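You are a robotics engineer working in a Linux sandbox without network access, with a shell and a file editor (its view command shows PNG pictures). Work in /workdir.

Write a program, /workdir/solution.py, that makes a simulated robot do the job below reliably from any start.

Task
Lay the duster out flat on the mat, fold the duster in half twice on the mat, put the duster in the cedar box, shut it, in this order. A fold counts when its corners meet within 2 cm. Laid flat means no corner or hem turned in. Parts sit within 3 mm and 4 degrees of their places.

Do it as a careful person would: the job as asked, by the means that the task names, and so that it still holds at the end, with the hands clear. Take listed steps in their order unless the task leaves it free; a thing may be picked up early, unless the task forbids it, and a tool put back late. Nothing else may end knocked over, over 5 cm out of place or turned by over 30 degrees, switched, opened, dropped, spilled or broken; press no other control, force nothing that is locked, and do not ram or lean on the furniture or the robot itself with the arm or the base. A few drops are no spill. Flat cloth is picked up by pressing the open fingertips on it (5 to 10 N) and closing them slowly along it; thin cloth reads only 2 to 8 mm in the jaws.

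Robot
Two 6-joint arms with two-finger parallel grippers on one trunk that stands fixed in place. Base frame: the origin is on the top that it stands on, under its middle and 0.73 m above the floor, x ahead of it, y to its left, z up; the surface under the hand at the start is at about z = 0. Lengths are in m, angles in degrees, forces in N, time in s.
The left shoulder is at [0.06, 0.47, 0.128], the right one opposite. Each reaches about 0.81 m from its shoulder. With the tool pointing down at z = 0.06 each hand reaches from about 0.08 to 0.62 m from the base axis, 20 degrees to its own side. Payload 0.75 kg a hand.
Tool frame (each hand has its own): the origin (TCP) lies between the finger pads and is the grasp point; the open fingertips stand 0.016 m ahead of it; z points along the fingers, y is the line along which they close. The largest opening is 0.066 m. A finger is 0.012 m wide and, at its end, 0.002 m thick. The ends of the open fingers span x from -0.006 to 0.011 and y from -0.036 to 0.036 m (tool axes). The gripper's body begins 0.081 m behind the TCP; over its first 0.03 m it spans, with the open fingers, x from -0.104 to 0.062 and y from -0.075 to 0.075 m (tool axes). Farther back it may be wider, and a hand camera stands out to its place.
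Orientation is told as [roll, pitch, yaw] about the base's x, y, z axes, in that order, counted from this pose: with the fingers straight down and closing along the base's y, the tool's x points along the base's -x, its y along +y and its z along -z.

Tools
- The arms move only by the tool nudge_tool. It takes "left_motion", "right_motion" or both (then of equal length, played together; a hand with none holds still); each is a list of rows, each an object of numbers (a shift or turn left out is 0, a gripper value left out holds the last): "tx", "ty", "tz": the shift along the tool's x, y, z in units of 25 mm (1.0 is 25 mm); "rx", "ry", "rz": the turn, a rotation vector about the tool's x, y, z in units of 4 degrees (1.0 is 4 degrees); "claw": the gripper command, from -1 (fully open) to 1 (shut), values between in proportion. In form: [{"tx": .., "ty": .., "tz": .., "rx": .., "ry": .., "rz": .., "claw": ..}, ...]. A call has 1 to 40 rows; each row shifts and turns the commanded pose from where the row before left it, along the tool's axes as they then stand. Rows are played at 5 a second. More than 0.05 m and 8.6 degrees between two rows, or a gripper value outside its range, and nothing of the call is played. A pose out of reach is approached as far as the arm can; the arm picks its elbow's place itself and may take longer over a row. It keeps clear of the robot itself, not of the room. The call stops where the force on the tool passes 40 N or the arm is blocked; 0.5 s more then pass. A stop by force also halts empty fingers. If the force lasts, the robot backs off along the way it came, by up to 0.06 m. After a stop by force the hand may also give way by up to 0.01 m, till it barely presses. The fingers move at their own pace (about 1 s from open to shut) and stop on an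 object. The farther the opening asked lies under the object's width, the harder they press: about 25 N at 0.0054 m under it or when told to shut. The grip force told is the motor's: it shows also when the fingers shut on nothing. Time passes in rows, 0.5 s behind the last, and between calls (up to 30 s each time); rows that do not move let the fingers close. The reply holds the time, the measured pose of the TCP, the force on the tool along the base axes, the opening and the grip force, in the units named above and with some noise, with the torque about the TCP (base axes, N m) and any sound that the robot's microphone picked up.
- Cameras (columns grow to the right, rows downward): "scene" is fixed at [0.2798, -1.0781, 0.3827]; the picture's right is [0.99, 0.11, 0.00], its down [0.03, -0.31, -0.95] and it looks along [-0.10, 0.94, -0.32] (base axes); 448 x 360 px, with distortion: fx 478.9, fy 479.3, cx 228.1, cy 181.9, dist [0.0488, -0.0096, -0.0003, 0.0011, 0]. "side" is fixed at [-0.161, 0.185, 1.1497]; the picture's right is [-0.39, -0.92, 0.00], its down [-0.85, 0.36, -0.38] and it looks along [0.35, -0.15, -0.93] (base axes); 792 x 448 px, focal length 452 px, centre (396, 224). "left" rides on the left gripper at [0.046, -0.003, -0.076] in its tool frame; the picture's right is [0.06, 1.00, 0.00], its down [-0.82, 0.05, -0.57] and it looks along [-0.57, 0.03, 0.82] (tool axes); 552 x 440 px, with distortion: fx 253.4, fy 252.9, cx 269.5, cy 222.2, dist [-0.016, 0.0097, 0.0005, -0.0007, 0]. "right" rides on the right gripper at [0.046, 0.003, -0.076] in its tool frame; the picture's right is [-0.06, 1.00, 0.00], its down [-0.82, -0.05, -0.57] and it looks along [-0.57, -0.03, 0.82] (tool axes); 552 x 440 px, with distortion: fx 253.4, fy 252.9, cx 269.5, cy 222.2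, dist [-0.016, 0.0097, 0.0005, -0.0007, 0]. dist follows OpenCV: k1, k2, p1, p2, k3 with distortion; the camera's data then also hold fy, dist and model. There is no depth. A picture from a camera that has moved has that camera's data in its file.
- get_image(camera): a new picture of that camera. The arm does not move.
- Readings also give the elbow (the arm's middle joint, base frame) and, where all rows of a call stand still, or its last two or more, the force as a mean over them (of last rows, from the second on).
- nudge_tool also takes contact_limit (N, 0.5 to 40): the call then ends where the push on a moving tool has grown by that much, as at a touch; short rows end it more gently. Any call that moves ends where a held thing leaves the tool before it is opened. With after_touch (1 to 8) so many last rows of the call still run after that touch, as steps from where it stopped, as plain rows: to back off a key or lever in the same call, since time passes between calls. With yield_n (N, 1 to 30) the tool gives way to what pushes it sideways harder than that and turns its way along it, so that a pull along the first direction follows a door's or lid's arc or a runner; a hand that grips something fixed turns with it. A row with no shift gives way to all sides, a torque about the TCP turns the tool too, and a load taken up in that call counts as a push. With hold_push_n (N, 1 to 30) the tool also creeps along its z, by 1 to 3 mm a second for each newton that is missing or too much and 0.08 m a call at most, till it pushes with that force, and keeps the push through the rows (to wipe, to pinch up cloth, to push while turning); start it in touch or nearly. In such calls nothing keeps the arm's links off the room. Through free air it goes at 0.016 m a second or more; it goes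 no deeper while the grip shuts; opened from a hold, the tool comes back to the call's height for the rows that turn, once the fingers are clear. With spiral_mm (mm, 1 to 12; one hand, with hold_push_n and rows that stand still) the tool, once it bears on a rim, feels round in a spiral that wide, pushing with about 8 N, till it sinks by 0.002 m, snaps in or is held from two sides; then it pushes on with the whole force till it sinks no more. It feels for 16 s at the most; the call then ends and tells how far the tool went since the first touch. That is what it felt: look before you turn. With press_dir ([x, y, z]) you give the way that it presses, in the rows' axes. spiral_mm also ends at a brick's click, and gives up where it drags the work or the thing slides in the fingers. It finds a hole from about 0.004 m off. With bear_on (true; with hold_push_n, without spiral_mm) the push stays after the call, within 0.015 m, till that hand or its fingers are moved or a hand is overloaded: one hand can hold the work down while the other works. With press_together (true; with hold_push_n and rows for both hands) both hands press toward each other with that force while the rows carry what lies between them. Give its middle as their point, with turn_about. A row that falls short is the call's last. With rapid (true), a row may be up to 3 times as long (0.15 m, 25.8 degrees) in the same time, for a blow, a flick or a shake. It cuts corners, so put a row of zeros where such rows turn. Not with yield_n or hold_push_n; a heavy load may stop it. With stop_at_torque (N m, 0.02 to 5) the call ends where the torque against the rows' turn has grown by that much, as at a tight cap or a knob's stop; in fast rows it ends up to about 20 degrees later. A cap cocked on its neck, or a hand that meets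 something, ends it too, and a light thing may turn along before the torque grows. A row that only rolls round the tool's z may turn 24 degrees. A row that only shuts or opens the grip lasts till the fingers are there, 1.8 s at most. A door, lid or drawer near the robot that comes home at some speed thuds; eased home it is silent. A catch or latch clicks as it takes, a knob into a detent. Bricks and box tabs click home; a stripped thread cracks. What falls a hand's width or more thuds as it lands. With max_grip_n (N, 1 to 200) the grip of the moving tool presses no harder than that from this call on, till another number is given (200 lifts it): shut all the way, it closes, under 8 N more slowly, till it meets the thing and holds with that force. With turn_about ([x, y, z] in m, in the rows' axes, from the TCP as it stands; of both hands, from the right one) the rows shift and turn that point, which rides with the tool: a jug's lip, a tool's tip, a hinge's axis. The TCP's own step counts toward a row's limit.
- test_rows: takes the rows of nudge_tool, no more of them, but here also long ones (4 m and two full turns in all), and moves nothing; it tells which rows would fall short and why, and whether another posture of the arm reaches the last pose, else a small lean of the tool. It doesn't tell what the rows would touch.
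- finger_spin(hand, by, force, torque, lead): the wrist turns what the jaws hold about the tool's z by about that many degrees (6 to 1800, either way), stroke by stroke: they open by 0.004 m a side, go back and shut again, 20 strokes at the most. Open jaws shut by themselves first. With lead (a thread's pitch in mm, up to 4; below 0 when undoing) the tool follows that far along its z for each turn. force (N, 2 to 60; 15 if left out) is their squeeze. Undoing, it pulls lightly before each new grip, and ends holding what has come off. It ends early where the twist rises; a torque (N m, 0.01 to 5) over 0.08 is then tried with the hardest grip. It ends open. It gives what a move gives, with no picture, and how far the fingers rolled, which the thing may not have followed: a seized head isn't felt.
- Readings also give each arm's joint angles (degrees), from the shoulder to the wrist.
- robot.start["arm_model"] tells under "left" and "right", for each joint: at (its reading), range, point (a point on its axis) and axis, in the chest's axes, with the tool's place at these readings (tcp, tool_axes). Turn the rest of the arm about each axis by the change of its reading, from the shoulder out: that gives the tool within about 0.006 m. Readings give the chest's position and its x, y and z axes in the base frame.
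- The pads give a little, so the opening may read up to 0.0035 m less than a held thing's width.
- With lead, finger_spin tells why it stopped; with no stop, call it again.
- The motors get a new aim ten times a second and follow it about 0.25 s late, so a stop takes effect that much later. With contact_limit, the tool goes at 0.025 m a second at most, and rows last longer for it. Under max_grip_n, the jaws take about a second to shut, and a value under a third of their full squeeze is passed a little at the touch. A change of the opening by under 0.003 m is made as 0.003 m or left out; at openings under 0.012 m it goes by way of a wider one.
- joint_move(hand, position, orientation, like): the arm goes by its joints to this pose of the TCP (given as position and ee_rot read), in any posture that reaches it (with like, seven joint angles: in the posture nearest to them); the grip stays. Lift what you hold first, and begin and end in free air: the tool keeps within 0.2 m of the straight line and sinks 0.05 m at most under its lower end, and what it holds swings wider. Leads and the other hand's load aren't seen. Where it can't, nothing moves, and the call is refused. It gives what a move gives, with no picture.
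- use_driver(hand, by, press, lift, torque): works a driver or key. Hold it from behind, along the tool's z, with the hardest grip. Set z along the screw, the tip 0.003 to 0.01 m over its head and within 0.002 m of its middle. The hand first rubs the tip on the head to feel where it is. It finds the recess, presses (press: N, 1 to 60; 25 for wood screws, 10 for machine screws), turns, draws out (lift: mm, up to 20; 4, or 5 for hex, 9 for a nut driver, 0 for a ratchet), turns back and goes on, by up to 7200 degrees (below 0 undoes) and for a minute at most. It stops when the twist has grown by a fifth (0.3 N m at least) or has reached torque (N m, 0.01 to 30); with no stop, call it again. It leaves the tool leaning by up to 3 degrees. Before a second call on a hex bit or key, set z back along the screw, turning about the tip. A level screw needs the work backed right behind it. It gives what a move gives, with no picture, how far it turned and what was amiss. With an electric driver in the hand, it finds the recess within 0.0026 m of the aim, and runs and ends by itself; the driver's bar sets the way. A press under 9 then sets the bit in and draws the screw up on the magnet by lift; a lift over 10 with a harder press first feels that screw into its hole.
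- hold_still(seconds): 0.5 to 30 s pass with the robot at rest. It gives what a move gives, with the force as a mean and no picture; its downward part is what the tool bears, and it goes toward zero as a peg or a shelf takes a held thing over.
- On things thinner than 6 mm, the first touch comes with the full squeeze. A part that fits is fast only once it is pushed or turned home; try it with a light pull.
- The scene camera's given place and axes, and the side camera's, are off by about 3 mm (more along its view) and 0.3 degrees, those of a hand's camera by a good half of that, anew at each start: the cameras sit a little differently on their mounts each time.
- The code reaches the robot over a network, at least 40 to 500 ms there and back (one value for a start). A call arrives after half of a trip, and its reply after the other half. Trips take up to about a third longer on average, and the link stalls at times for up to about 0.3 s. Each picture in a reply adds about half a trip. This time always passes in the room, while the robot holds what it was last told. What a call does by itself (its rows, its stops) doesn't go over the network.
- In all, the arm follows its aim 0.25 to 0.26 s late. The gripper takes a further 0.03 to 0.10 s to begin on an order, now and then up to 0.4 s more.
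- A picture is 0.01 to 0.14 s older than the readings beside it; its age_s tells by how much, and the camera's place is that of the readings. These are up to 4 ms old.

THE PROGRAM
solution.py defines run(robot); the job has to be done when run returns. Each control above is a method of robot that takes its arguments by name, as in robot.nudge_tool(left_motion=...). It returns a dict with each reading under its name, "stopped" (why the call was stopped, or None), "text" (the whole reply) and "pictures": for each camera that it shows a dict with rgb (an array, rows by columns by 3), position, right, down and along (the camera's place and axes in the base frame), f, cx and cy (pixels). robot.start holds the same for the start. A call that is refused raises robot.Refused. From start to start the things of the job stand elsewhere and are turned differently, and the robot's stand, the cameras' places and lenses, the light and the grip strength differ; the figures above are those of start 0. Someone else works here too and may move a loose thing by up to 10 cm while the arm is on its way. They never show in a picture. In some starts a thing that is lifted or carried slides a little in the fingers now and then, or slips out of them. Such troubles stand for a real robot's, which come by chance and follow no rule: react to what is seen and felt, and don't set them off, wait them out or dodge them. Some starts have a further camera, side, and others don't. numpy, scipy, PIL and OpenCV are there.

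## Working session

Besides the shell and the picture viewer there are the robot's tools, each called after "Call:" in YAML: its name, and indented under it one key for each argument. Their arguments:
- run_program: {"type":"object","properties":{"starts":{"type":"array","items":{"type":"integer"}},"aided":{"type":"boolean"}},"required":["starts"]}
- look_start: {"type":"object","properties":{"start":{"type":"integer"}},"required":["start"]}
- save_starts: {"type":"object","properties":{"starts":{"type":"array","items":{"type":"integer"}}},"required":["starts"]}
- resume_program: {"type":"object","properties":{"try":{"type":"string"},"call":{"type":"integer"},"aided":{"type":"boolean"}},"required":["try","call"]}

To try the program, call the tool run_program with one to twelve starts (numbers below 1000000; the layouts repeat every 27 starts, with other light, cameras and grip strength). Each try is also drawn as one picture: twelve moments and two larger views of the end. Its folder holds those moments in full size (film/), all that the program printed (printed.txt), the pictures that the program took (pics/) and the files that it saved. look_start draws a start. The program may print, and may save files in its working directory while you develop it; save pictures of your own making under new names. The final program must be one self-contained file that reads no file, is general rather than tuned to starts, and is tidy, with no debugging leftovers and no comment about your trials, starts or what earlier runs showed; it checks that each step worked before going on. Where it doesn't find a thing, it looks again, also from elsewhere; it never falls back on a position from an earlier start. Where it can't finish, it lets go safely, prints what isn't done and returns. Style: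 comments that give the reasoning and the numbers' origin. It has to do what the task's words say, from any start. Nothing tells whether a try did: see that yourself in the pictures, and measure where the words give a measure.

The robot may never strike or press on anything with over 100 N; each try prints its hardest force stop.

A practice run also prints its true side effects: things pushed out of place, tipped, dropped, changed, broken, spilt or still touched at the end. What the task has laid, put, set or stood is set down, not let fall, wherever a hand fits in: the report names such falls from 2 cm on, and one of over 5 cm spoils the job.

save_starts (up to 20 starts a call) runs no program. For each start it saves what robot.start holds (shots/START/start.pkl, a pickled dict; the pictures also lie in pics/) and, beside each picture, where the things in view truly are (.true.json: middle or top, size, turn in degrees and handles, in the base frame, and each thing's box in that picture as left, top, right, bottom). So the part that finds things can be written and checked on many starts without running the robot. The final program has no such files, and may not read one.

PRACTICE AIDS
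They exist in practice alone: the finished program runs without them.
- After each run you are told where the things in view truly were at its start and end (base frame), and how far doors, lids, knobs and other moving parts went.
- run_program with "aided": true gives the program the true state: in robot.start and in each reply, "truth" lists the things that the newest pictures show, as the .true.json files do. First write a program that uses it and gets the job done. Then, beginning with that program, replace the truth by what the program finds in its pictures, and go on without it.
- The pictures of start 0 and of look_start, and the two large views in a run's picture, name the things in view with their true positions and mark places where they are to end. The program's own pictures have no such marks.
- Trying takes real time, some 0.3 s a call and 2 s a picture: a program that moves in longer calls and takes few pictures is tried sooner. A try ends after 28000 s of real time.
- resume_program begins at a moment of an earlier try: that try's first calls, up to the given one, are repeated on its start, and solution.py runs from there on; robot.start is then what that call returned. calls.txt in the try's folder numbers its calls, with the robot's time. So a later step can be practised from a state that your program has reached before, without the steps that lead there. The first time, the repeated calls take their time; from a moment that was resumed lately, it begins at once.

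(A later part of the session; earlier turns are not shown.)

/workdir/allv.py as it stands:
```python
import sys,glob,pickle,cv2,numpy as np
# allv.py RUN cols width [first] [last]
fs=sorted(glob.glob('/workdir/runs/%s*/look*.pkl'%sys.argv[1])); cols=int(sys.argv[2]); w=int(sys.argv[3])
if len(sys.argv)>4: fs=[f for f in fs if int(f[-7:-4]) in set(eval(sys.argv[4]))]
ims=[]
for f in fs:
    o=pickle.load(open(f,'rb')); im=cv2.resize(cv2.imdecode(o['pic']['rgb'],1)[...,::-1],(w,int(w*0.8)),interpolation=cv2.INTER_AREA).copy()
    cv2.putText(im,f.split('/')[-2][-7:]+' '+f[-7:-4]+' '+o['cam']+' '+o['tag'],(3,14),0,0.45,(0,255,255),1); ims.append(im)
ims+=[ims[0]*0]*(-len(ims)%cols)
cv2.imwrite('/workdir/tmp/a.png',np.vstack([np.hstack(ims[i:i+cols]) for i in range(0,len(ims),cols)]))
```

```bash
cd /workdir; cat src/50_cloth* src/58_scout*
```

```text
# ---------------------------------------------------------------- seeing the duster

SIDE = 0.27     # the duster's edge
# Its outline along x and y: flat, folded once and folded twice.
SQUARE, STRIP, PACKET = (SIDE, SIDE), (SIDE, SIDE / 2), (SIDE / 2, SIDE / 2)
ORANGE = 0.55   # what hues() gives halfway across its edge


def behind_fingers(points, camera, tool):
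    """Which of these points the open fingers hide from their own hand's camera."""
    eye = (inverse(tool) @ camera)[:3, 3]
    rays = (points - camera[:3, 3]) @ tool[:3, :3]
    share = (np.sign(rays[..., 1]) * FULL_OPENING / 2 - eye[1]) / (rays[..., 1] + 1e-9)
    x, back = eye[0] + share * rays[..., 0], TIP_AHEAD - eye[2] - share * rays[..., 2]
    # A finger's inner face is a triangle that widens toward the palm; 4 mm are added all round.
    return (back > -0.004) & (x < 0.013 + 0.32 * back) & ((x > -0.005 - 0.2 * back) | (back > 0.06))


def sight_quality(points, view, camera, tool):
    """How steeply a hand's camera looks down on these points; 0 where it does not see them."""
    pixels = view.project(points, camera)
    inside = np.all((pixels > 3) & (pixels < np.array(view.rgb.shape[1::-1]) - 4), axis=-1)
    steep = (camera[2, 3] - points[..., 2]) / np.linalg.norm(points - camera[:3, 3], axis=-1)
    return np.where(inside & (steep > 0.6) & ~behind_fingers(points, camera, tool), steep, 0)


def hues(view):
    """Two images: how orange each pixel is, and whether it is too vivid to be cedar.

    With the mat taken as grey, the log of red over blue is 1.4 on the duster, and still 1.1 where
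    its red is overexposed.  Green over blue tells it from the wood, but for the box's dim walls.
    """
    red, green, blue = np.moveaxis((view.rgb + 3) / view.arm.grey, 2, 0)
    bright = (red - blue > 0.8) | (view.rgb[..., 0] > 245)
    return np.log(red / blue), (np.log(green / blue) > 0.58) & bright


def corner_shift(view, planned, outward):
    """How far from its planned place this picture shows a corner that lies on the mat; None if it does not."""
    chart = Chart(planned, 0.14, 0.001)
    cloth = chart.draw(view, (hues(view)[0] > ORANGE) & (view.rgb[..., 0] > 0.4 * view.arm.grey[0]), 0.002) > 0.5
    shifts = chart.places[grow(shrink(cloth, 1), 1)] - planned
    shift = shifts[np.argmax(shifts @ outward)] if len(shifts) else None
    return shift if shift is not None and norm(shift) < 0.06 else None


class Outline:
    """The duster as seen from above, put together from several pictures."""

    CELL = 0.002

    def __init__(self, middle, height, wooden):
        self.chart, self.height = Chart(middle, 1.0, self.CELL), height
        self.points = np.dstack([self.chart.places, np.full(self.chart.places.shape[:2], height)])
        self.wooden = wooden(self.chart.places)
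        self.quality = np.zeros(self.wooden.shape)
        self.orange = np.zeros(self.wooden.shape, bool)
        self.mask, self.views = None, []

    def add(self, view):
        """Takes over the cells that this picture shows more steeply than those before it."""
        quality = sight_quality(self.points, view, view.pose, view.tool)
        orange, vivid = (self.chart.draw(view, image, self.height) for image in hues(view))
        orange = np.where(self.wooden, vivid > 0.5, orange > ORANGE)
        self.orange = np.where(quality > self.quality, orange, self.orange)
        self.quality = np.maximum(quality, self.quality)
        self.views.append(view)
        cloth = grow(shrink(self.orange, 1), 1)
        # Parts that a finger cuts apart in the picture still belong together.
        labels, count = ndimage.label(cloth | (grow(cloth, 20) & (self.quality == 0)))
        sizes = np.bincount(labels[cloth], minlength=count + 1)
        big_enough = sizes.max() * self.CELL ** 2 > 0.03 * SIDE ** 2
        self.mask = ndimage.binary_fill_holes(cloth & (labels == sizes.argmax())) if big_enough else None

    def unseen(self):
        """Points that may be cloth and have not been in a picture."""
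        blank = (self.quality == 0) & ~self.mask
        return self.points[blank & grow(blank & grow(self.mask, 2), 20)]

    def close(self):
        """Traces the rim in steps of 2 mm, anticlockwise."""
        contours = cv2.findContours(self.mask.astype(np.uint8), cv2.RETR_EXTERNAL, cv2.CHAIN_APPROX_NONE)[0]
        rim = self.chart.places[tuple(max(contours, key=len)[:, 0, ::-1].T)]
        rim = ndimage.gaussian_filter1d(rim, 0.8, axis=0, mode="wrap")
        if cv2.contourArea(rim.astype(np.float32), oriented=True) < 0:
            rim = rim[::-1]
        rim = np.vstack([rim, rim[:1]])
        way = np.r_[0, np.cumsum(np.linalg.norm(np.diff(rim, axis=0), axis=1))]
        steps = np.arange(0, way[-1], self.CELL)
        self.rim = np.stack([np.interp(steps, way, rim[:, axis]) for axis in (0, 1)], 1)
        self.middle = self.chart.places[self.mask].mean(0)
        self.openness = self.mask.sum() * self.CELL ** 2 / SIDE ** 2
        self.depth = ndimage.distance_transform_edt(self.mask) * self.CELL
        return self

    def inside(self, places):
        """How far these places lie inside the rim."""
        return self.chart.at(self.depth, np.asarray(places, float))

    def angles(self, length):
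        """The inner angle at each point of the rim, between chords of this length."""
        ahead, behind = (np.roll(self.rim, by * round(length / self.CELL), 0) - self.rim for by in (-1, 1))
        return np.degrees(np.angle((behind @ [1, 1j]) / (ahead @ [1, 1j]))) % 360

    def corners(self):
        """The indices of the rim's outward corners."""
        angles = (self.angles(0.012) + self.angles(0.026)) / 2
        sharpest = angles == ndimage.minimum_filter1d(angles, 17, mode="wrap")
        return np.flatnonzero(sharpest & (angles < 150))

    def stretch_of_rim(self, first, last):
        return self.rim[(first + np.arange((last - first) % len(self.rim) + 1)) % len(self.rim)]

    def hems(self):
        """Straight runs of the rim that may be whole hems, as (doubt, first index, last index)."""
        corners, found = self.corners(), []
        # A clean corner is square both close up and farther in; a pleated one is a narrow tail.
        skew = (np.abs(self.angles(0.026) - 90) + np.abs(self.angles(0.06) - 90)) / 2
        for first in corners:
            for last in corners:
                run = self.stretch_of_rim(first, last)
                length = norm(run[-1] - run[0])
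                if not 0.6 * SIDE < length < 1.08 * SIDE or len(run) * self.CELL > 1.15 * length:
                    continue
                bow = np.abs((run - run[0]) @ across(unit(run[-1] - run[0]))).max()
                # A run that goes round a further corner may pass from one layer's hem to another's.
                passed = np.count_nonzero((corners - first - 1) % len(self.rim) < len(run) - 2)
                doubt = abs(length - SIDE) / 0.025 + bow / 0.015 + skew[[first, last]].sum() / 45 + 2.5 * passed
                found.append((float(doubt), first, last))
        return sorted(found)


class Quad:
    """Four straight sides fitted to an outline; its corners run anticlockwise from the near right."""

    def __init__(self, outline):
        self.outline, rim = outline, outline.rim
        corners = cv2.boxPoints(cv2.minAreaRect((rim * 1000).astype(np.float32))).astype(float) / 1000
        corners = np.array(sorted(corners, key=lambda corner: bearing(corner - corners.mean(0))))
        for reach in (0.02, 0.012, 0.006, 0.004):
            normals, offsets = [], []
            for start, end in zip(corners, np.roll(corners, -1, 0)):
                inward = across(unit(end - start))
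                share, off = (rim - start) @ (end - start) / norm(end - start) ** 2, (rim - start) @ inward
                near = (np.abs(share - 0.5) < 0.42) & (np.abs(off) < reach)
                slope, offset = np.polyfit(share[near], off[near], 1) if near.sum() > 15 else (0, 0)
                normals.append(across(unit(end - start + slope * inward)))
                offsets.append(normals[-1] @ (start + offset * inward))
            corners = np.array([np.linalg.lstsq([normals[i - 1], normals[i]], [offsets[i - 1], offsets[i]],
                                                rcond=None)[0] for i in range(4)])
        self.corners, self.middle = corners, corners.mean(0)
        self.sides = np.linalg.norm(np.roll(corners, -1, 0) - corners, axis=1)
        self.diagonals = np.linalg.norm(corners[2:] - corners[:2], axis=1)
        # How far the cloth falls short of each corner, and how far its rim strays from the sides.
        self.blunt = np.linalg.norm(rim[:, None] - corners, axis=2).min(0)
        self.stray = np.abs((rim @ np.array(normals).T - offsets).min(1)).max()

    def at(self, ahead, left):
        """The point at these shares (0 to 1) of the way from the near side and from the right one."""
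        return vec((1 - ahead) * (1 - left), ahead * (1 - left), ahead * left, (1 - ahead) * left) @ self.corners

    def stands_up(self, index):
        """Whether this corner is 1 cm or more off the mat: its tip then shifts with each picture's slant."""
        corner, height = self.corners[index], self.outline.height
        outward = unit(corner - self.middle)
        chart, tips, slants = Chart(corner - 0.01 * outward, 0.07, 0.001), [], []
        points = np.pad(chart.places[10:-10:10, 10:-10:10], ((0, 0), (0, 0), (0, 1)))
        for view in self.outline.views:
            places = chart.places[grow(shrink(chart.draw(view, hues(view)[0], height) > ORANGE, 1), 1)]
            if len(places) and sight_quality(points, view, view.pose, view.tool).min() > 0:
                tips.append(places[places @ outward > (places @ outward).max() - 0.0015].mean(0))
                slants.append((tips[-1] - view.pose[:2, 3]) / view.pose[2, 3])
        if len(tips) < 2:
            return False
        tips, slants = (np.array(rows) - np.mean(rows, axis=0) for rows in (tips, slants))
        # This comes out 2 mm short, and no corner of a cloth that lies at its full size is 3 cm up.
        return 0.008 < height + np.sum(tips * slants) / np.sum(slants ** 2) < 0.03

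    def stagger(self):
        """How far the top layer's corner lies inside the near right one, where the outline cannot show it.

        A hem shades the layer under it, and so shows as a step of 4 % or more in the green.
        """
        corner, height = self.corners[0], self.outline.height
        view = max(self.outline.views, key=lambda view: sight_quality(vec(corner, height), view, view.pose, view.tool))
        sides = [unit(self.corners[index] - corner) for index in (1, 3)]
        insets, ways, found = np.arange(-0.002, 0.03, 0.0005), np.arange(0.03, 0.075, 0.002), []
        lines = insets[:, None, None] + np.outer(np.linspace(-0.2, 0.2, 21), ways - 0.015)
        for along, inward in (sides, sides[::-1]):
            points = vec(corner, height) + ways[:, None] * vec(along, 0) + lines[..., None] * vec(inward, 0)
            green = np.nan_to_num(sample(np.log(view.rgb[..., 1] + 3), view.project(points)))
            steps = np.quantile(green[5:] - green[:-5], 0.25, axis=2).max(1)
            hems = (steps == ndimage.maximum_filter1d(steps, 9)) & (steps > 0.04)
            found.append(max(((insets[5:] + insets[:-5]) / 2)[hems], default=0.0))
        return norm(found)

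    def is_open(self):
        """Whether the cloth lies at its full size, whatever its corners do."""
        return self.sides.min() > SIDE - 0.016 and self.blunt.max() < 0.05

    def is_rippled(self):
        """Whether all corners are out, so that only ripples can keep the cloth from its shape."""
        return self.sides.min() > SIDE - 0.025 and self.blunt.max() < 0.0095 and self.stray < 0.011

    def is_flat(self):
        """A corner or hem that is turned in costs 13 mm or more: the cloth bends no tighter."""
        return (self.sides.min() > SIDE - 0.01 and self.diagonals.min() > np.sqrt(2) * SIDE - 0.016
                and self.blunt.max() < 0.009 and self.stray < 0.009)

    def is_folded(self, shape, arched=False):
        """Whether all layers lie on one oblong; corners 2 cm apart would add 1 cm or more to it.

        A half that lies askew also makes the outline taper and blunts it.  An arch in the cloth
        shortens its sides and bends them.  A packet's corners also lie about 12 mm apart in height,
        which leaves 16 mm on the level.
        """
        excess = self.sides - np.tile(shape, 2)
        short, long, taper, blunt, stray = ((0.035, 0.0125, 0.035, 0.013, 0.0098) if arched else
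                                            (0.011, 0.0105, 0.013, 0.0095, 0.008) if shape == PACKET else
                                            (0.014, 0.012, 0.026, 0.012, 0.01))
        return (-short < excess.min() and excess.max() < long and abs(excess[0] - excess[2]) < taper
                and self.blunt.max() < blunt and self.stray < stray and (shape != PACKET or self.stagger() < 0.016))
# ---------------------------------------------------------------- looking about

# Fingertip poses (x, y, z, yaw, lean).  The first list scans the bench in front of the robot; the
# others count from the mat's middle and differ in every joint, so that each offset shows.
SCAN = [(0.24, -0.22, 0.24, 20, -25), (0.32, -0.08, 0.2, 45, -10), (0.38, -0.32, 0.24, 20, -20),
        (0.2, -0.3, 0.24, 80, 0)]
SIGHTS = {"right": [(0.04, -0.03, 0.2, 110, -10), (0.11, 0.01, 0.08, 60, 10), (0.04, -0.07, 0.1, -20, 0),
                    (0.04, -0.17, 0.16, 50, 20), (0.1, -0.05, 0.15, 0, -15), (0.06, 0.0, 0.14, 80, 0)],
          "left": [(0.14, 0.33, 0.24, -90, -10), (0.02, 0.31, 0.2, -80, 15), (0.06, 0.15, 0.12, -140, 0),
                   (0.04, 0.13, 0.08, -70, 15), (0.06, 0.15, 0.13, 0, -10), (0.1, 0.13, 0.15, -45, 0),
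                   (0.08, 0.18, 0.16, -100, 10)]}
ENOUGH_SIGHTS = 5


def side_of(arm):
    return np.sign(arm.shoulder[1])


def resting_pose(arm):
    """High up, clear of the mat and of the other arm."""
    return tip_pose(vec(0.27, 0.27 * side_of(arm), 0.2), attitude(-50 * side_of(arm)))


class Scout:
    """Moves the hands' cameras about to find the mat, the box, its lid and the duster."""

    def __init__(self, rig):
        self.rig = rig
        self.calibration = Calibration(rig)
        self.views = [arm.view for arm in rig.arms]

    def on_mat(self, x, y):
        return (self.calibration.mat @ vec(x, y, 0, 1))[:2]

    def from_mat(self, places):
        return (places - self.calibration.mat[:2, 3]) @ self.calibration.mat[:2, :2]

    def wooden(self, places):
        """The side of the bench beyond the mat's left edge, where the box has its place."""
        return self.from_mat(places)[..., 1] > MAT_SIZE / 2 + 0.008

    def look_from(self, arm, pose):
        """A picture from this pose, with the other hand out of the way; None if it cannot get there."""
        rig, other = self.rig, self.rig.other(arm)
        if not arm.reaches(pose):
            return None
        goals = {arm: pose}
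        if side_of(other) * other.tip[1] < 0.22:
            goals[other] = resting_pose(other)
            if not rig.allows(rig.route(goals)):
                rig.travel({other: goals.pop(other)})
        if not rig.allows(rig.route(goals)):
            return None
        rig.travel(goals)
        self.views.append(rig.look(arm))
        return arm.view

    def rest(self):
        """Draws the hands back, first the one that is in the other's way."""
        for arm in sorted(self.rig.arms, key=lambda arm: -side_of(arm) * arm.tip[1]):
            if norm(arm.tip - tip_of(resting_pose(arm))) > 0.03:
                self.rig.travel({arm: resting_pose(arm)})

    def calibrate(self):
        def sight(arm, place, z, yaw, lean):
            view = self.look_from(arm, tip_pose(vec(place, z), attitude(yaw, lean)))
            return view is not None and self.calibration.add(view)

        if not any(sight(self.rig.right, vec(x, y), *rest) for x, y, *rest in SCAN):
            raise Trouble("the mat is not in sight")
        for arm in (self.rig.right, self.rig.left):
            for x, y, *rest in SIGHTS[arm.name]:
                if self.calibration.count(arm) < ENOUGH_SIGHTS:
                    sight(arm, self.calibration.mat[:2, 3] + (x, y), *rest)
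            if self.calibration.count(arm) < 3:
                raise Trouble(f"the {arm.name} hand's camera does not make out the mat")
        self.balance_colours()

    def balance_colours(self):
        """The mat is grey, and so tells each camera's colour cast."""
        points = np.pad(Chart(self.on_mat(0, 0), 0.36, 0.01).places, ((0, 0), (0, 0), (0, 1)))
        for view in self.views:
            view.pose = view.arm.camera_pose(view.angles, view.told)
        for arm in self.rig.arms:
            colours = [sample(view.rgb, view.project(points))[sight_quality(points, view, view.pose, view.tool) > 0]
                       for view in self.views if view.arm is arm]
            arm.grey = np.median(np.vstack(colours), axis=0) + 3

    def likely_places(self, vivid):
        """Where the pictures so far show most of the duster's colour, or of the wood's; then the rest."""
        chart = Chart((0.25, 0), 1.5, 0.01)
        points = np.dstack([chart.places, np.full(chart.places.shape[:2], 0.02)])
        left = (np.abs(chart.places[..., 0] - 0.24) < 0.24) & (np.abs(chart.places[..., 1]) < 0.6)
        for _ in range(8):
            seen = hits = 0
            for view in self.views:
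                orange, bright = hues(view)
                shown = sight_quality(points, view, view.pose, view.tool) > 0
                seen = seen + shown
                hits = hits + shown * (chart.draw(view, (orange > ORANGE) & (bright == vivid), 0.02) > 0.5)
            promise = blur(hits / np.maximum(seen, 1) + 0.05 * (seen == 0), 5)
            place = chart.places[np.unravel_index(np.argmax(np.where(left, promise, -1)), left.shape)]
            left &= np.linalg.norm(chart.places - place, axis=2) > 0.1
            yield place

    def look_down(self, arm, place, height):
        """A picture from straight over a place, with the fingers leaning out of the way."""
        for turn in (90, 60, 30):
            pose = tip_pose(UP * height, attitude(-turn * side_of(arm), -25))
            camera = pose @ inverse(arm.view.tool) @ arm.view.pose
            view = self.look_from(arm, shifted(pose, vec(place - camera[:2, 3], 0)))
            if view is not None:
                return view
        return None

    def find(self, name, seen_in, guesses):
        """What seen_in makes of a picture from straight over the thing."""
        for place in itertools.chain(guesses, self.likely_places(vivid=False)):
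            for _ in range(3):
                view = self.look_down(self.rig.left, place, 0.17)
                found = view and seen_in(view)
                if not found:
                    break
                if norm(found[0] - place) < 0.025:
                    return found
                place = found[0]
        raise Trouble(f"the {name} is not in sight")

    def view_of(self, wanted):
        """A picture that shows as much of these points as one can, as steeply as it can."""
        wanted = wanted[::max(1, len(wanted) // 300)]
        middle = wanted.mean(0)[:2]
        arm = self.rig.left if self.from_mat(middle)[1] > 0.17 else self.rig.right
        mount, now, options = inverse(arm.view.tool) @ arm.view.pose, arm.pose, []
        shifts = (-0.12, -0.06, 0, 0.06, 0.12)
        for yaw, lean, x, y, z in itertools.product((0, 45, 90), (-28, -10, 10), shifts, shifts, (0.17, 0.23, 0.3)):
            pose = tip_pose(vec(middle + (x, y), z), attitude(-yaw * side_of(arm), lean))
            quality = sight_quality(wanted, arm.view, pose @ mount, pose)
            effort = 0.1 * norm(pose[:3, 3] - now[:3, 3]) + 0.03 * norm(rotvec_of(pose[:3, :3].T @ now[:3, :3]))
            options.append(((quality > 0).mean() + 0.5 * quality.mean() - effort, pose))
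        options = (pose for _, pose in sorted(options, key=lambda option: -option[0]) if arm.reaches(pose))
        for pose in itertools.islice(options, 12):
            view = self.look_from(arm, pose)
            if view is not None:
                return view
        return None

    def inspect(self, quad):
        """The quad once more, with each corner seen from straight above: a curled one hides at a slant."""
        outline = quad.outline
        for corner in quad.corners:
            near = np.linalg.norm(outline.chart.places - corner, axis=2) < 0.02
            view = self.view_of(outline.points[near]) if outline.quality[near].mean() < 0.96 else None
            if view is not None:
                outline.add(view)
        if outline.mask is None:
            raise Trouble("the duster has gone from its place")
        return Quad(outline.close())

    def duster(self, guess=None, radius=0.19, height=0.003):
        """The duster's whole outline, traced at this height."""
        for place in itertools.chain([] if guess is None else [guess], self.likely_places(vivid=True)):
            outline = Outline(place, height, self.wooden)
            wanted = outline.points[np.linalg.norm(outline.chart.places - place, axis=2) < radius]
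            for _ in range(5):
                view = self.view_of(wanted)
                if view is not None:
                    outline.add(view)
                if view is None or outline.mask is None:
                    break
                wanted = outline.unseen()
                if len(wanted) == 0:
                    break
            if outline.mask is not None:
                return outline.close()
        raise Trouble("the duster is not in sight")
```

View /workdir/tmp/a.png

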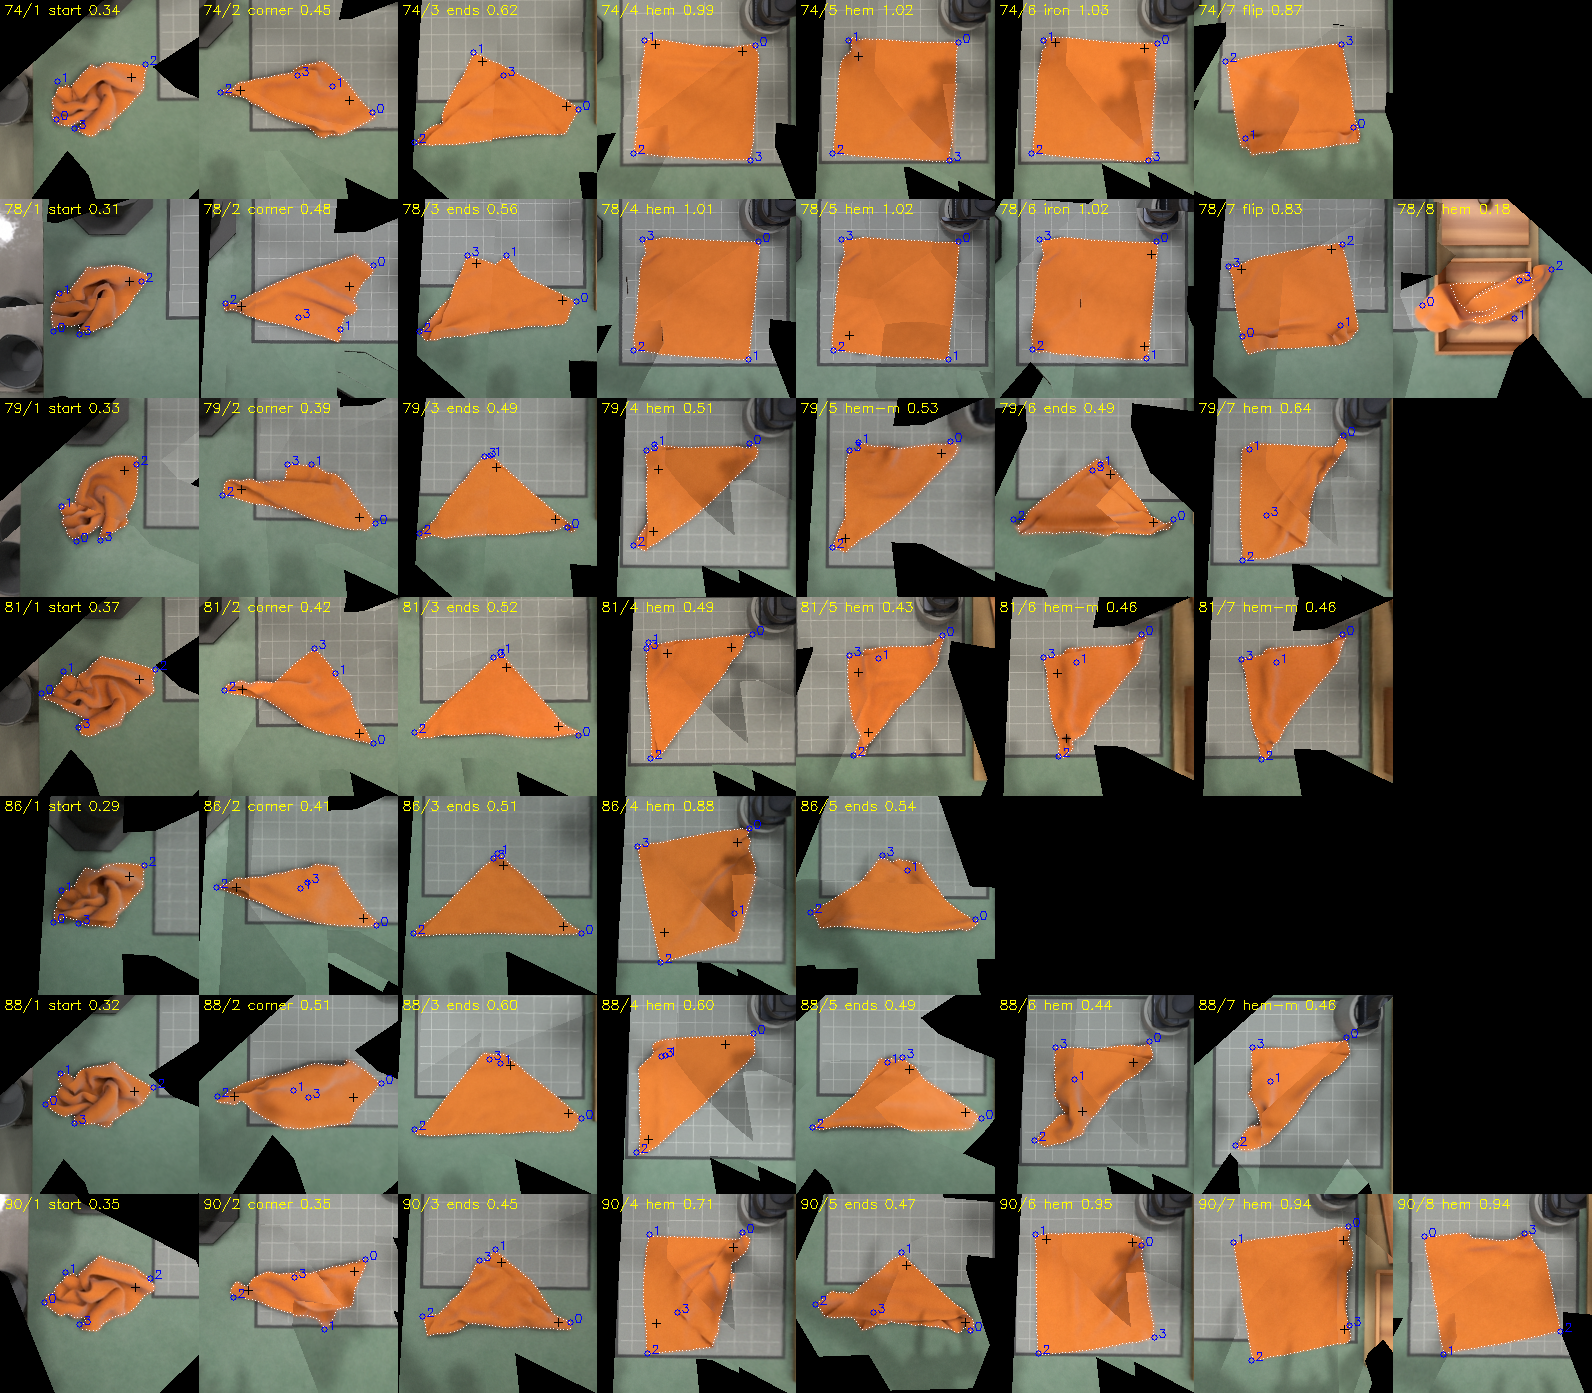

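```bash
cd /workdir; cat devh.py | head -150; cat exp.py; ls runs/107_start78 | head -80
```

```text
import os, pickle, builtins, time, traceback
np.set_printoptions(precision=4,suppress=True,linewidth=200,legacy='1.25')
LOG=open('log.txt','a',buffering=1)
def log(*a): builtins.print(*a,file=LOG)
def print(*a): builtins.print(*a); log('PRINT',*a)
START=int(os.getcwd().split('start')[-1].split('_')[0])
mm=lambda x: np.round(np.asarray(x,float)*1000).astype(int).tolist()
class Spy:
    """wraps the robot: logs every call and keeps pictures"""
    def __init__(s,robot): s.r=robot; s.start=robot.start; s.Refused=robot.Refused; s.n=0; s.calls=0; s.truth={t['name']:t for t in robot.start.get('truth',[])}; s.last=robot.start; s.job=None; s.tag=''; s.outs=0; s.kind='start'; s.tests=0
    def __getattr__(s,name):
        def call(**kw):
            r=getattr(s.r,name)(**kw); s.calls+=1
            for t in r.get('truth',[]): s.truth[t['name']]=t
            if name=='get_image':
                s.n+=1; pic=dict(r['pictures'][kw['camera']]); pic['rgb']=cv2.imencode('.png',pic['rgb'])[1]; j=s.job
                pickle.dump(dict(cam=kw['camera'],pic=pic,read={k:v for k,v in s.last.items() if k not in('pictures','truth')},truth=dict(s.truth),tag=s.tag,model=s.start['arm_model'],
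                    errors={a.name:a.errors for a in j.rig.arms} if j else None,grey={a.name:a.grey for a in j.rig.arms} if j else None,mat=j.scout.calibration.mat if j else None),open('look%03d.pkl'%s.n,'wb'))
                log(' #%d look %d %s'%(s.calls,s.n,kw['camera']),s.tag)
            elif name=='test_rows':
                s.tests+=1
                if 'short' in r['text']: log(' #%d test'%s.calls,r['text'][:260].replace('\n',' | '))
            elif 'left_position' in r:
                s.last=r
                for h in('left','right'):
                    if h+'_motion' in kw or kw.get('hand')==h:
                        log(' #%d t%.1f'%(s.calls,r['t']),h[0],len(kw.get(h+'_motion',[])),r[h+'_position'],r[h+'_ee_rot'],'F',r.get(h+'_mean force',r[h+'_ft_force']),'w',r[h+'_width'],r[h+'_finger_force'],{k:v for k,v in kw.items() if 'motion' not in k} or '',('STOP '+r['stopped'][:110]) if r['stopped'] else '',[l[:150] for l in r['text'].split('\n') if 'short' in l or 'sound' in l or 'heard' in l] or '')
            return r
        return call
    def mine(s,P):
        m=s.job.scout.calibration.mat
        return (np.asarray(P,float)-[0.158,-0.131,0])@(spin('z',wrap(bearing(m[:3,0]),90))).T+m[:3,3]
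    def corners(s): return s.mine(s.truth['duster']['own_corners']) if 'duster' in s.truth else None
    def now(s): return 't%.0f #%d'%(s.last.get('t',0),s.calls)
SPY=None
def patch(owner,name):
    def deco(f):
        old=getattr(owner,name); setattr(owner,name,lambda *a,**k: f(old,*a,**k)); return f
    return deco
@patch(Outline,'add')
def _(old,o,view): o.__dict__.setdefault('looks',[]).append(SPY.n); return old(o,view)
@patch(Quad,'__init__')
def _(old,q,o):
    old(q,o); SPY.outs+=1; c=SPY.corners(); d=SPY.truth.get('duster',{})
    tr=''
    if c is not None: tr='true sides %s diag %s open %s top %s'%(mm([norm((c[i]-c[(i+1)%4])[:2]) for i in range(4)]),mm([norm((c[0]-c[2])[:2]),norm((c[1]-c[3])[:2])]),d['lies_open'],d['top_z'])+' z%s'%mm([c[np.linalg.norm(c[:,:2]-k,axis=1).argmin(),2] for k in q.corners])+(' GAPS %s %s'%(gaps(),mm(c)) if SPY.kind in('F1','F2','box') else '')
    log('QUAD',SPY.outs,SPY.kind,SPY.now(),'open %.2f'%o.openness,'mid',mm(q.middle),'sides',mm(q.sides),'diag',mm(q.diagonals),'blunt',mm(q.blunt),'tip',[int(o.angles(0.01)[(i+np.arange(-8,9))%len(o.rim)].min()) for i in np.linalg.norm(o.rim[:,None]-q.corners,axis=2).argmin(0)],'stray',mm(q.stray),tr)
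    pickle.dump(dict(rim=o.rim,truth=c,tag=SPY.kind,looks=list(o.looks),open=o.openness,height=o.height,quad=q.corners,duster=d,call=SPY.calls),open('out%03d.pkl'%SPY.outs,'wb'))
def mark(pts):
    if not SPY.outs: return
    f='out%03d.pkl'%SPY.outs; o=pickle.load(open(f,'rb')); o['marks']=pts; pickle.dump(o,open(f,'wb'))
@patch(Job,'next_move')
def _(old,job,q,*a):
    o=q.outline; log('HEMS',[(round(d,1),int(norm(o.rim[a]-o.rim[b])*1000),int(bearing(o.rim[b]-o.rim[a]))) for d,a,b in o.hems()[:4]])
    if job.is_laid(q): log('UP',[q.stands_up(i) for i in range(4)])
    m=old(job,q,*a)
    if m: SPY.kind=m[0]
    return m
_ff=first_feasible
def first_feasible(rig,makers,wooden=None):
    t0=time.process_time(); n=[0]; k=SPY.tests
    def count():
        for m in makers: n[0]+=1; yield m
    p=_ff(rig,count(),wooden); log('PLAN',type(p).__name__,'tried',n[0],'tests',SPY.tests-k,'cpu %.1f'%(time.process_time()-t0),mm(p.end) if isinstance(p,Lay) else '')
    if hasattr(p,'grips'): mark([g.spot for g in p.grips.values()])
    return p
@patch(Lay,'carry')
def _(old,p,rig,*a):
    ok=old(p,rig,*a); log('ACT',SPY.kind,ok,mm([a.width*10 for a in p.grips]),SPY.now())
    if not ok: SPY.kind+='-x'
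    return ok
@patch(Lay,'take')
def _(old,p,rig,*a):
    ok=old(p,rig,*a)
    if not ok: log('ACT',SPY.kind,'missed',mm([a.width*10 for a in p.grips]),SPY.now()); SPY.kind+='-m'
    return ok
@patch(Job,'make_move')
def _(old,job,*a):
    try: return old(job,*a)
    except Trouble as t: log('TROUBLE',t,SPY.now()); SPY.kind+='-t'; raise
@patch(Wipe,'carry')
def _(old,p,rig): old(p,rig); log('ACT',SPY.kind,SPY.now())
@patch(Job,'fold')
def _(old,job,q,folds,*a): SPY.kind='F1' if folds is first_folds else 'F2'; log('STEP',SPY.kind,SPY.now()); return old(job,q,folds,*a)
@patch(Job,'stow')
def _(old,job,q): SPY.kind='box'; log('STEP stow',SPY.now()); return old(job,q)
@patch(Job,'shut')
def _(old,job): log('STEP shut',SPY.now()); return old(job)
@patch(Stow,'take')
def _(old,p,rig):
    mark([tip_of(p.nip[1])[:2]]); ok=old(p,rig); shot('left','bite'); log('ACT bite',ok,rig.left.width,mm(rig.left.tip),gaps() if SPY.corners() is not None else '',SPY.now()); return ok
@patch(Shut,'take')
def _(old,p,rig):
    h=old(p,rig); log('ACT knob',h is not None,p.arm.width,SPY.now()); return h
@patch(Scout,'find')
def _(old,s,name,*a):
    f=old(s,name,*a); t=SPY.truth.get('cedar '+name); log('FOUND',name,np.round(f[0]*1000,1),np.round(f[1:],4),(np.round(SPY.mine(t['centre'])*1000,1),t['yaw'],t['tilt']) if t else '',SPY.now()); return f
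@patch(Scout,'calibrate')
def _(old,s):
    old(s); c=s.calibration; log('CAL',[c.count(a) for a in s.rig.arms],mm(c.mat[:2,3]),round(bearing(c.mat[:3,0]),1),[a.grey for a in s.rig.arms],SPY.now())
    pickle.dump(({a.name:a.errors for a in s.rig.arms},c.mat,SPY.start['arm_model'],{a.name:a.grey for a in s.rig.arms}),open('/workdir/tmp/cal%d.pkl'%START,'wb'))
@patch(Job,'__init__')
def _(old,job,robot): old(job,robot); SPY.job=job
def TP(x,y,z,yaw,lean=0): return tip_pose(vec(x,y,z),attitude(yaw,lean))
def rejob(boot='cal'):
    errors,mat,model,*grey=pickle.load(open('/workdir/tmp/%s%d.pkl'%(boot,START),'rb'))
    st=dict(SPY.start)
    if 'left_position' not in st: st.update(SPY.hold_still(seconds=0.5))
    st['arm_model']=model; SPY.start=st; SPY.last=st; job=Job(SPY); job.scout.calibration.mat=mat
    for a in job.rig.arms: a.errors=errors[a.name]; a.grey=grey[0][a.name] if grey else None; a.view.pose=a.camera_pose(a.view.angles,a.view.told); a.view.tool=a.pose
    return job
def shot(cam='scene',tag=''):
    SPY.tag=tag; SPY.get_image(camera=cam); SPY.tag=''
_run=run
def main(): _run(SPY)
def run(robot):
    global SPY
    SPY=Spy(robot)
    try: main()
    except Exception: log('CRASH',traceback.format_exc())
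    log('END',SPY.now())
_pinch=pinch
def pinch(rig,grips,bite):
    fold=SPY.kind=='F1'; c0=SPY.corners()
    ok=_pinch(rig,grips,bite)
    if fold and c0 is not None:
        SPY.tag='pinched'; rig.look(rig.right); SPY.tag=''
        c=SPY.corners(); o=np.argsort(c0[:,0]+0.1*c0[:,1])
        log('PINCHED',[(mm((a.tip-vec(g.spot,0))*10),round(np.degrees(np.arcsin(a.pose[2,1])),1)) for a,g in grips.items()],[(a.width,SPY.last[a.name+'_finger_force']) for a in grips],'spots',mm([g.spot for g in grips.values()]),'corners',mm(c0[o,:2]),'moved',mm((c-c0)[o,:2]))
    return ok
@patch(Rig,'follow')
def _(old,rig,stages,**k):
    r=old(rig,stages,**k)
    if SPY.kind=='F1' and holding(rig.arms) and SPY.corners() is not None:
        shot(tag='held'); c=SPY.corners(); log('HELD',mm([a.tip for a in rig.arms]),[a.width for a in rig.arms],mm(c))
    return r

def gaps():
    c=SPY.corners(); return c is not None and mm([norm(c[i]-c[j]) for i,j in ((0,1),(1,2),(2,3),(3,0),(0,2),(1,3))])

def pairs():
    c=SPY.corners(); return mm(c) if c is not None else None
@patch(TurnOver,'take')
def _(old,p,rig):
    ok=old(p,rig); shot('right','scooped'); log('ACT scoop',ok,[a.width for a in rig.arms],'tips',mm([a.tip for a in rig.arms]),'plan',mm([p.starts[a] for a in rig.arms]),pairs(),SPY.now()); return ok
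_cs=corner_shift
def corner_shift(view,planned,out):
    r=_cs(view,planned,out); log('ACT shift',None if r is None else mm(r),'target',mm(planned),'tip',mm(SPY.job.rig.right.tip),pairs()); return r
@patch(TurnOver,'carry')
def _(old,p,rig):
class Enough(Exception): pass
@patch(Job,'next_move')
def _(old,job,q,h):
    if job.rig.time>360 and not job.is_laid(q): raise Enough
    return old(job,q,h)
@patch(Job,'lay_out')
def _(old,job):
    if job.rig.time>200: raise Enough
    return old(job)
@patch(Job,'fold')
def _(old,job,q,folds,*a):
    if job.rig.time>400 and folds is first_folds: raise Enough
    return old(job,q,folds,*a)
@patch(Quad,'stagger')
def _(old,q):
    s=old(q); log('ACT stagger',mm(s)); return s
calls.txt
film
film.png
log.txt
look001.pkl
look002.pkl
look003.pkl
look004.pkl
look005.pkl
look006.pkl
look007.pkl
look008.pkl
look009.pkl
look010.pkl
look011.pkl
look012.pkl
look013.pkl
look014.pkl
look015.pkl
look016.pkl
look017.pkl
look018.pkl
look019.pkl
look020.pkl
look021.pkl
look022.pkl
look023.pkl
look024.pkl
look025.pkl
look026.pkl
look027.pkl
look028.pkl
look029.pkl
look030.pkl
look031.pkl
look032.pkl
look033.pkl
look034.pkl
look035.pkl
look036.pkl
look037.pkl
look038.pkl
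look039.pkl
look040.pkl
look041.pkl
look042.pkl
look043.pkl
look044.pkl
look045.pkl
out001.pkl
out002.pkl
out003.pkl
out004.pkl
out005.pkl
out006.pkl
out007.pkl
out008.pkl
pics
printed.txt
solution.py
```

```bash
cd /workdir; tail -70 runs/107_start78/log.txt | cut -c1-260
```

```text
 #178 t326.5 r 7 [0.1195, -0.2305, 0.0555] [2.8, 19.7, -5.7] F [1.0, 3.3, 5.6] w 0.0024 32.7 {'rapid': True}  
 #179 t328.0 l 4 [0.1028, -0.0603, 0.0358] [-4.0, 18.8, 0.5] F [1.9, -4.4, 2.7] w 0.0028 4.6   
 #179 t328.0 r 4 [0.0986, -0.2279, 0.0347] [2.8, 21.8, -5.8] F [1.4, 2.0, 7.2] w 0.0024 32.4   
ACT hem True [28, 24] t328 #179
 #180 t329.4 l 3 [0.1005, -0.0621, 0.0332] [-4.6, 19.1, 0.4] F [0.7, -2.9, 6.1] w 0.0028 4.3   
 #180 t329.4 r 3 [0.098, -0.2279, 0.0277] [2.6, 22.0, -6.1] F [0.3, 1.7, 12.2] w 0.0021 33.4   
 #181 t331.9 l 9 [0.0981, -0.0463, 0.0294] [-5.6, 19.0, 0.5] F [3.7, -21.4, 6.7] w 0.0427 0.2 {'hold_push_n': 3.5}  
 #181 t331.9 r 9 [0.0978, -0.2425, 0.0259] [3.5, 21.8, -6.5] F [3.4, 13.9, 7.6] w 0.043 0.0 {'hold_push_n': 3.5}  
 #182 t333.9 l 6 [0.0975, -0.0374, 0.1111] [-2.1, 19.7, 0.3] F [0.5, -1.4, -6.7] w 0.0437 0.0   
 #182 t333.9 r 6 [0.0895, -0.2548, 0.1232] [1.8, 23.6, -4.4] F [0.0, 0.6, -7.1] w 0.0437 0.1   
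 #183 t334.9 l 2 [0.0976, -0.0374, 0.1116] [-2.1, 19.7, 0.3] F [0.15, -1.93, -6.73] w 0.0437 0.0   
 #186 t338.4 l 10 [0.2688, 0.2645, 0.2181] [-2.9, -1.2, -50.6] F [6.9, -6.9, 3.7] w 0.0658 0.1   
 #186 t338.4 r 10 [0.0922, -0.1708, 0.3121] [-0.7, 16.8, -0.1] F [-3.0, -9.9, -8.4] w 0.0658 0.1   
 #187 look 30 right 
 #189 t340.8 r 3 [0.122, -0.1795, 0.3126] [-0.4, 16.6, 0.4] F [0.1, 1.4, -0.8] w 0.0658 0.1   
 #190 look 31 right 
 #192 t343.5 r 4 [0.1513, -0.1711, 0.317] [1.5, 33.6, 0.8] F [-7.3, -8.4, -7.9] w 0.0658 0.1   
 #193 look 32 right 
 #195 t346.2 r 4 [0.1316, -0.2753, 0.3171] [1.6, 16.5, 0.7] F [4.1, 6.4, 7.4] w 0.0658 0.0   
 #196 look 33 right 
 #198 t349.3 r 6 [0.1855, -0.1024, 0.3104] [0.4, 16.3, 1.1] F [-6.9, -12.9, -10.1] w 0.0658 0.0   
 #199 look 34 right 
 #202 t353.0 l 9 [0.2361, 0.2322, 0.3168] [-2.8, 9.5, -47.1] F [-5.0, 6.9, -8.3] w 0.0658 0.1   
 #202 t353.0 r 9 [0.2603, -0.2683, 0.2115] [6.4, 1.9, 47.9] F [7.8, 6.8, 4.0] w 0.0658 0.0   
 #203 look 35 left 
QUAD 8 hem t353 #203 open 0.18 mid [279, 229] sides [116, 140, 54, 200] diag [201, 170] blunt [6, 8, 7, 2] tip [79, 61, 148, 118] stray 35 true sides [215, 143, 79, 232] diag [311, 89] open 0.3 top 0.076 z[35, 29, 29, 20]
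HEMS []
 #204 t355.0 l 4 [0.269, 0.2643, 0.219] [-2.6, -0.8, -50.8] F [7.1, -7.4, 4.1] w 0.0658 0.0   
 #206 t357.8 l 8 [0.2872, 0.1813, 0.1809] [-3.0, 22.9, -91.5] F [-6.5, 10.0, -2.9] w 0.0658 0.0   
 #207 look 36 left 
 #209 t361.2 l 5 [0.1569, 0.1786, 0.1798] [-3.4, 24.3, -91.8] F [3.7, -11.8, 2.0] w 0.0658 0.1   
 #210 look 37 left 
 #212 t364.1 l 5 [0.284, 0.1921, 0.182] [-2.8, 23.0, -91.7] F [-6.2, 9.7, -4.7] w 0.0658 0.1   
 #213 look 38 left 
 #215 t367.9 l 7 [0.0652, 0.2299, 0.1838] [-3.8, 24.5, -92.0] F [0.7, -10.6, 2.2] w 0.0658 0.0   
 #216 look 39 left 
 #218 t371.0 l 4 [0.0729, 0.1244, 0.1812] [-3.8, 24.2, -91.9] F [-0.2, 10.5, -4.4] w 0.0658 0.1   
 #219 look 40 left 
 #221 t374.6 l 6 [0.2072, 0.268, 0.1837] [-3.3, 23.2, -91.3] F [4.7, -10.0, 2.8] w 0.0658 0.1   
 #222 look 41 left 
 #224 t378.1 l 6 [0.2179, 0.1041, 0.1807] [-3.3, 23.6, -92.3] F [-5.0, 14.2, -4.3] w 0.0658 0.1   
 #225 look 42 left 
 #227 t381.7 l 6 [0.3807, 0.2281, 0.1757] [-3.1, 22.9, -92.0] F [11.1, -12.4, 3.3] w 0.0658 0.0   
 #228 look 43 left 
 #230 t384.4 l 4 [0.2891, 0.1917, 0.1775] [-3.2, 23.3, -92.0] F [7.6, -11.9, 0.7] w 0.0658 0.1   
 #231 look 44 left 
 #233 t387.4 l 4 [0.3506, 0.101, 0.1791] [-2.7, 23.1, -92.3] F [-10.5, 17.9, -6.7] w 0.0658 0.1   
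 #234 look 45 left 
PRINT 387 s: starting over, as the box is not in sight.
CRASH Traceback (most recent call last):
  File "solution.py", line 2367, in run
    try: main()
         ~~~~^^
  File "solution.py", line 2363, in main
    def main(): _run(SPY)
                ~~~~^^^^^
  File "solution.py", line 2238, in run
    job.fold_into_box()
    ~~~~~~~~~~~~~~~~~^^
  File "solution.py", line 2186, in fold_into_box
    quad = self.lay_out()
  File "solution.py", line 2286, in <lambda>
    old=getattr(owner,name); setattr(owner,name,lambda *a,**k: f(old,*a,**k)); return f
                                                               ~^^^^^^^^^^^^
  File "solution.py", line 2432, in _
    if job.rig.time>200: raise Enough
                         ^^^^^^^^^^^^
<run_path>.Enough

END t387 #234
```

```bash
cd /workdir; python3 allv.py 107_start78 3 520 "range(29,38)"
```

```text
(no output)
```

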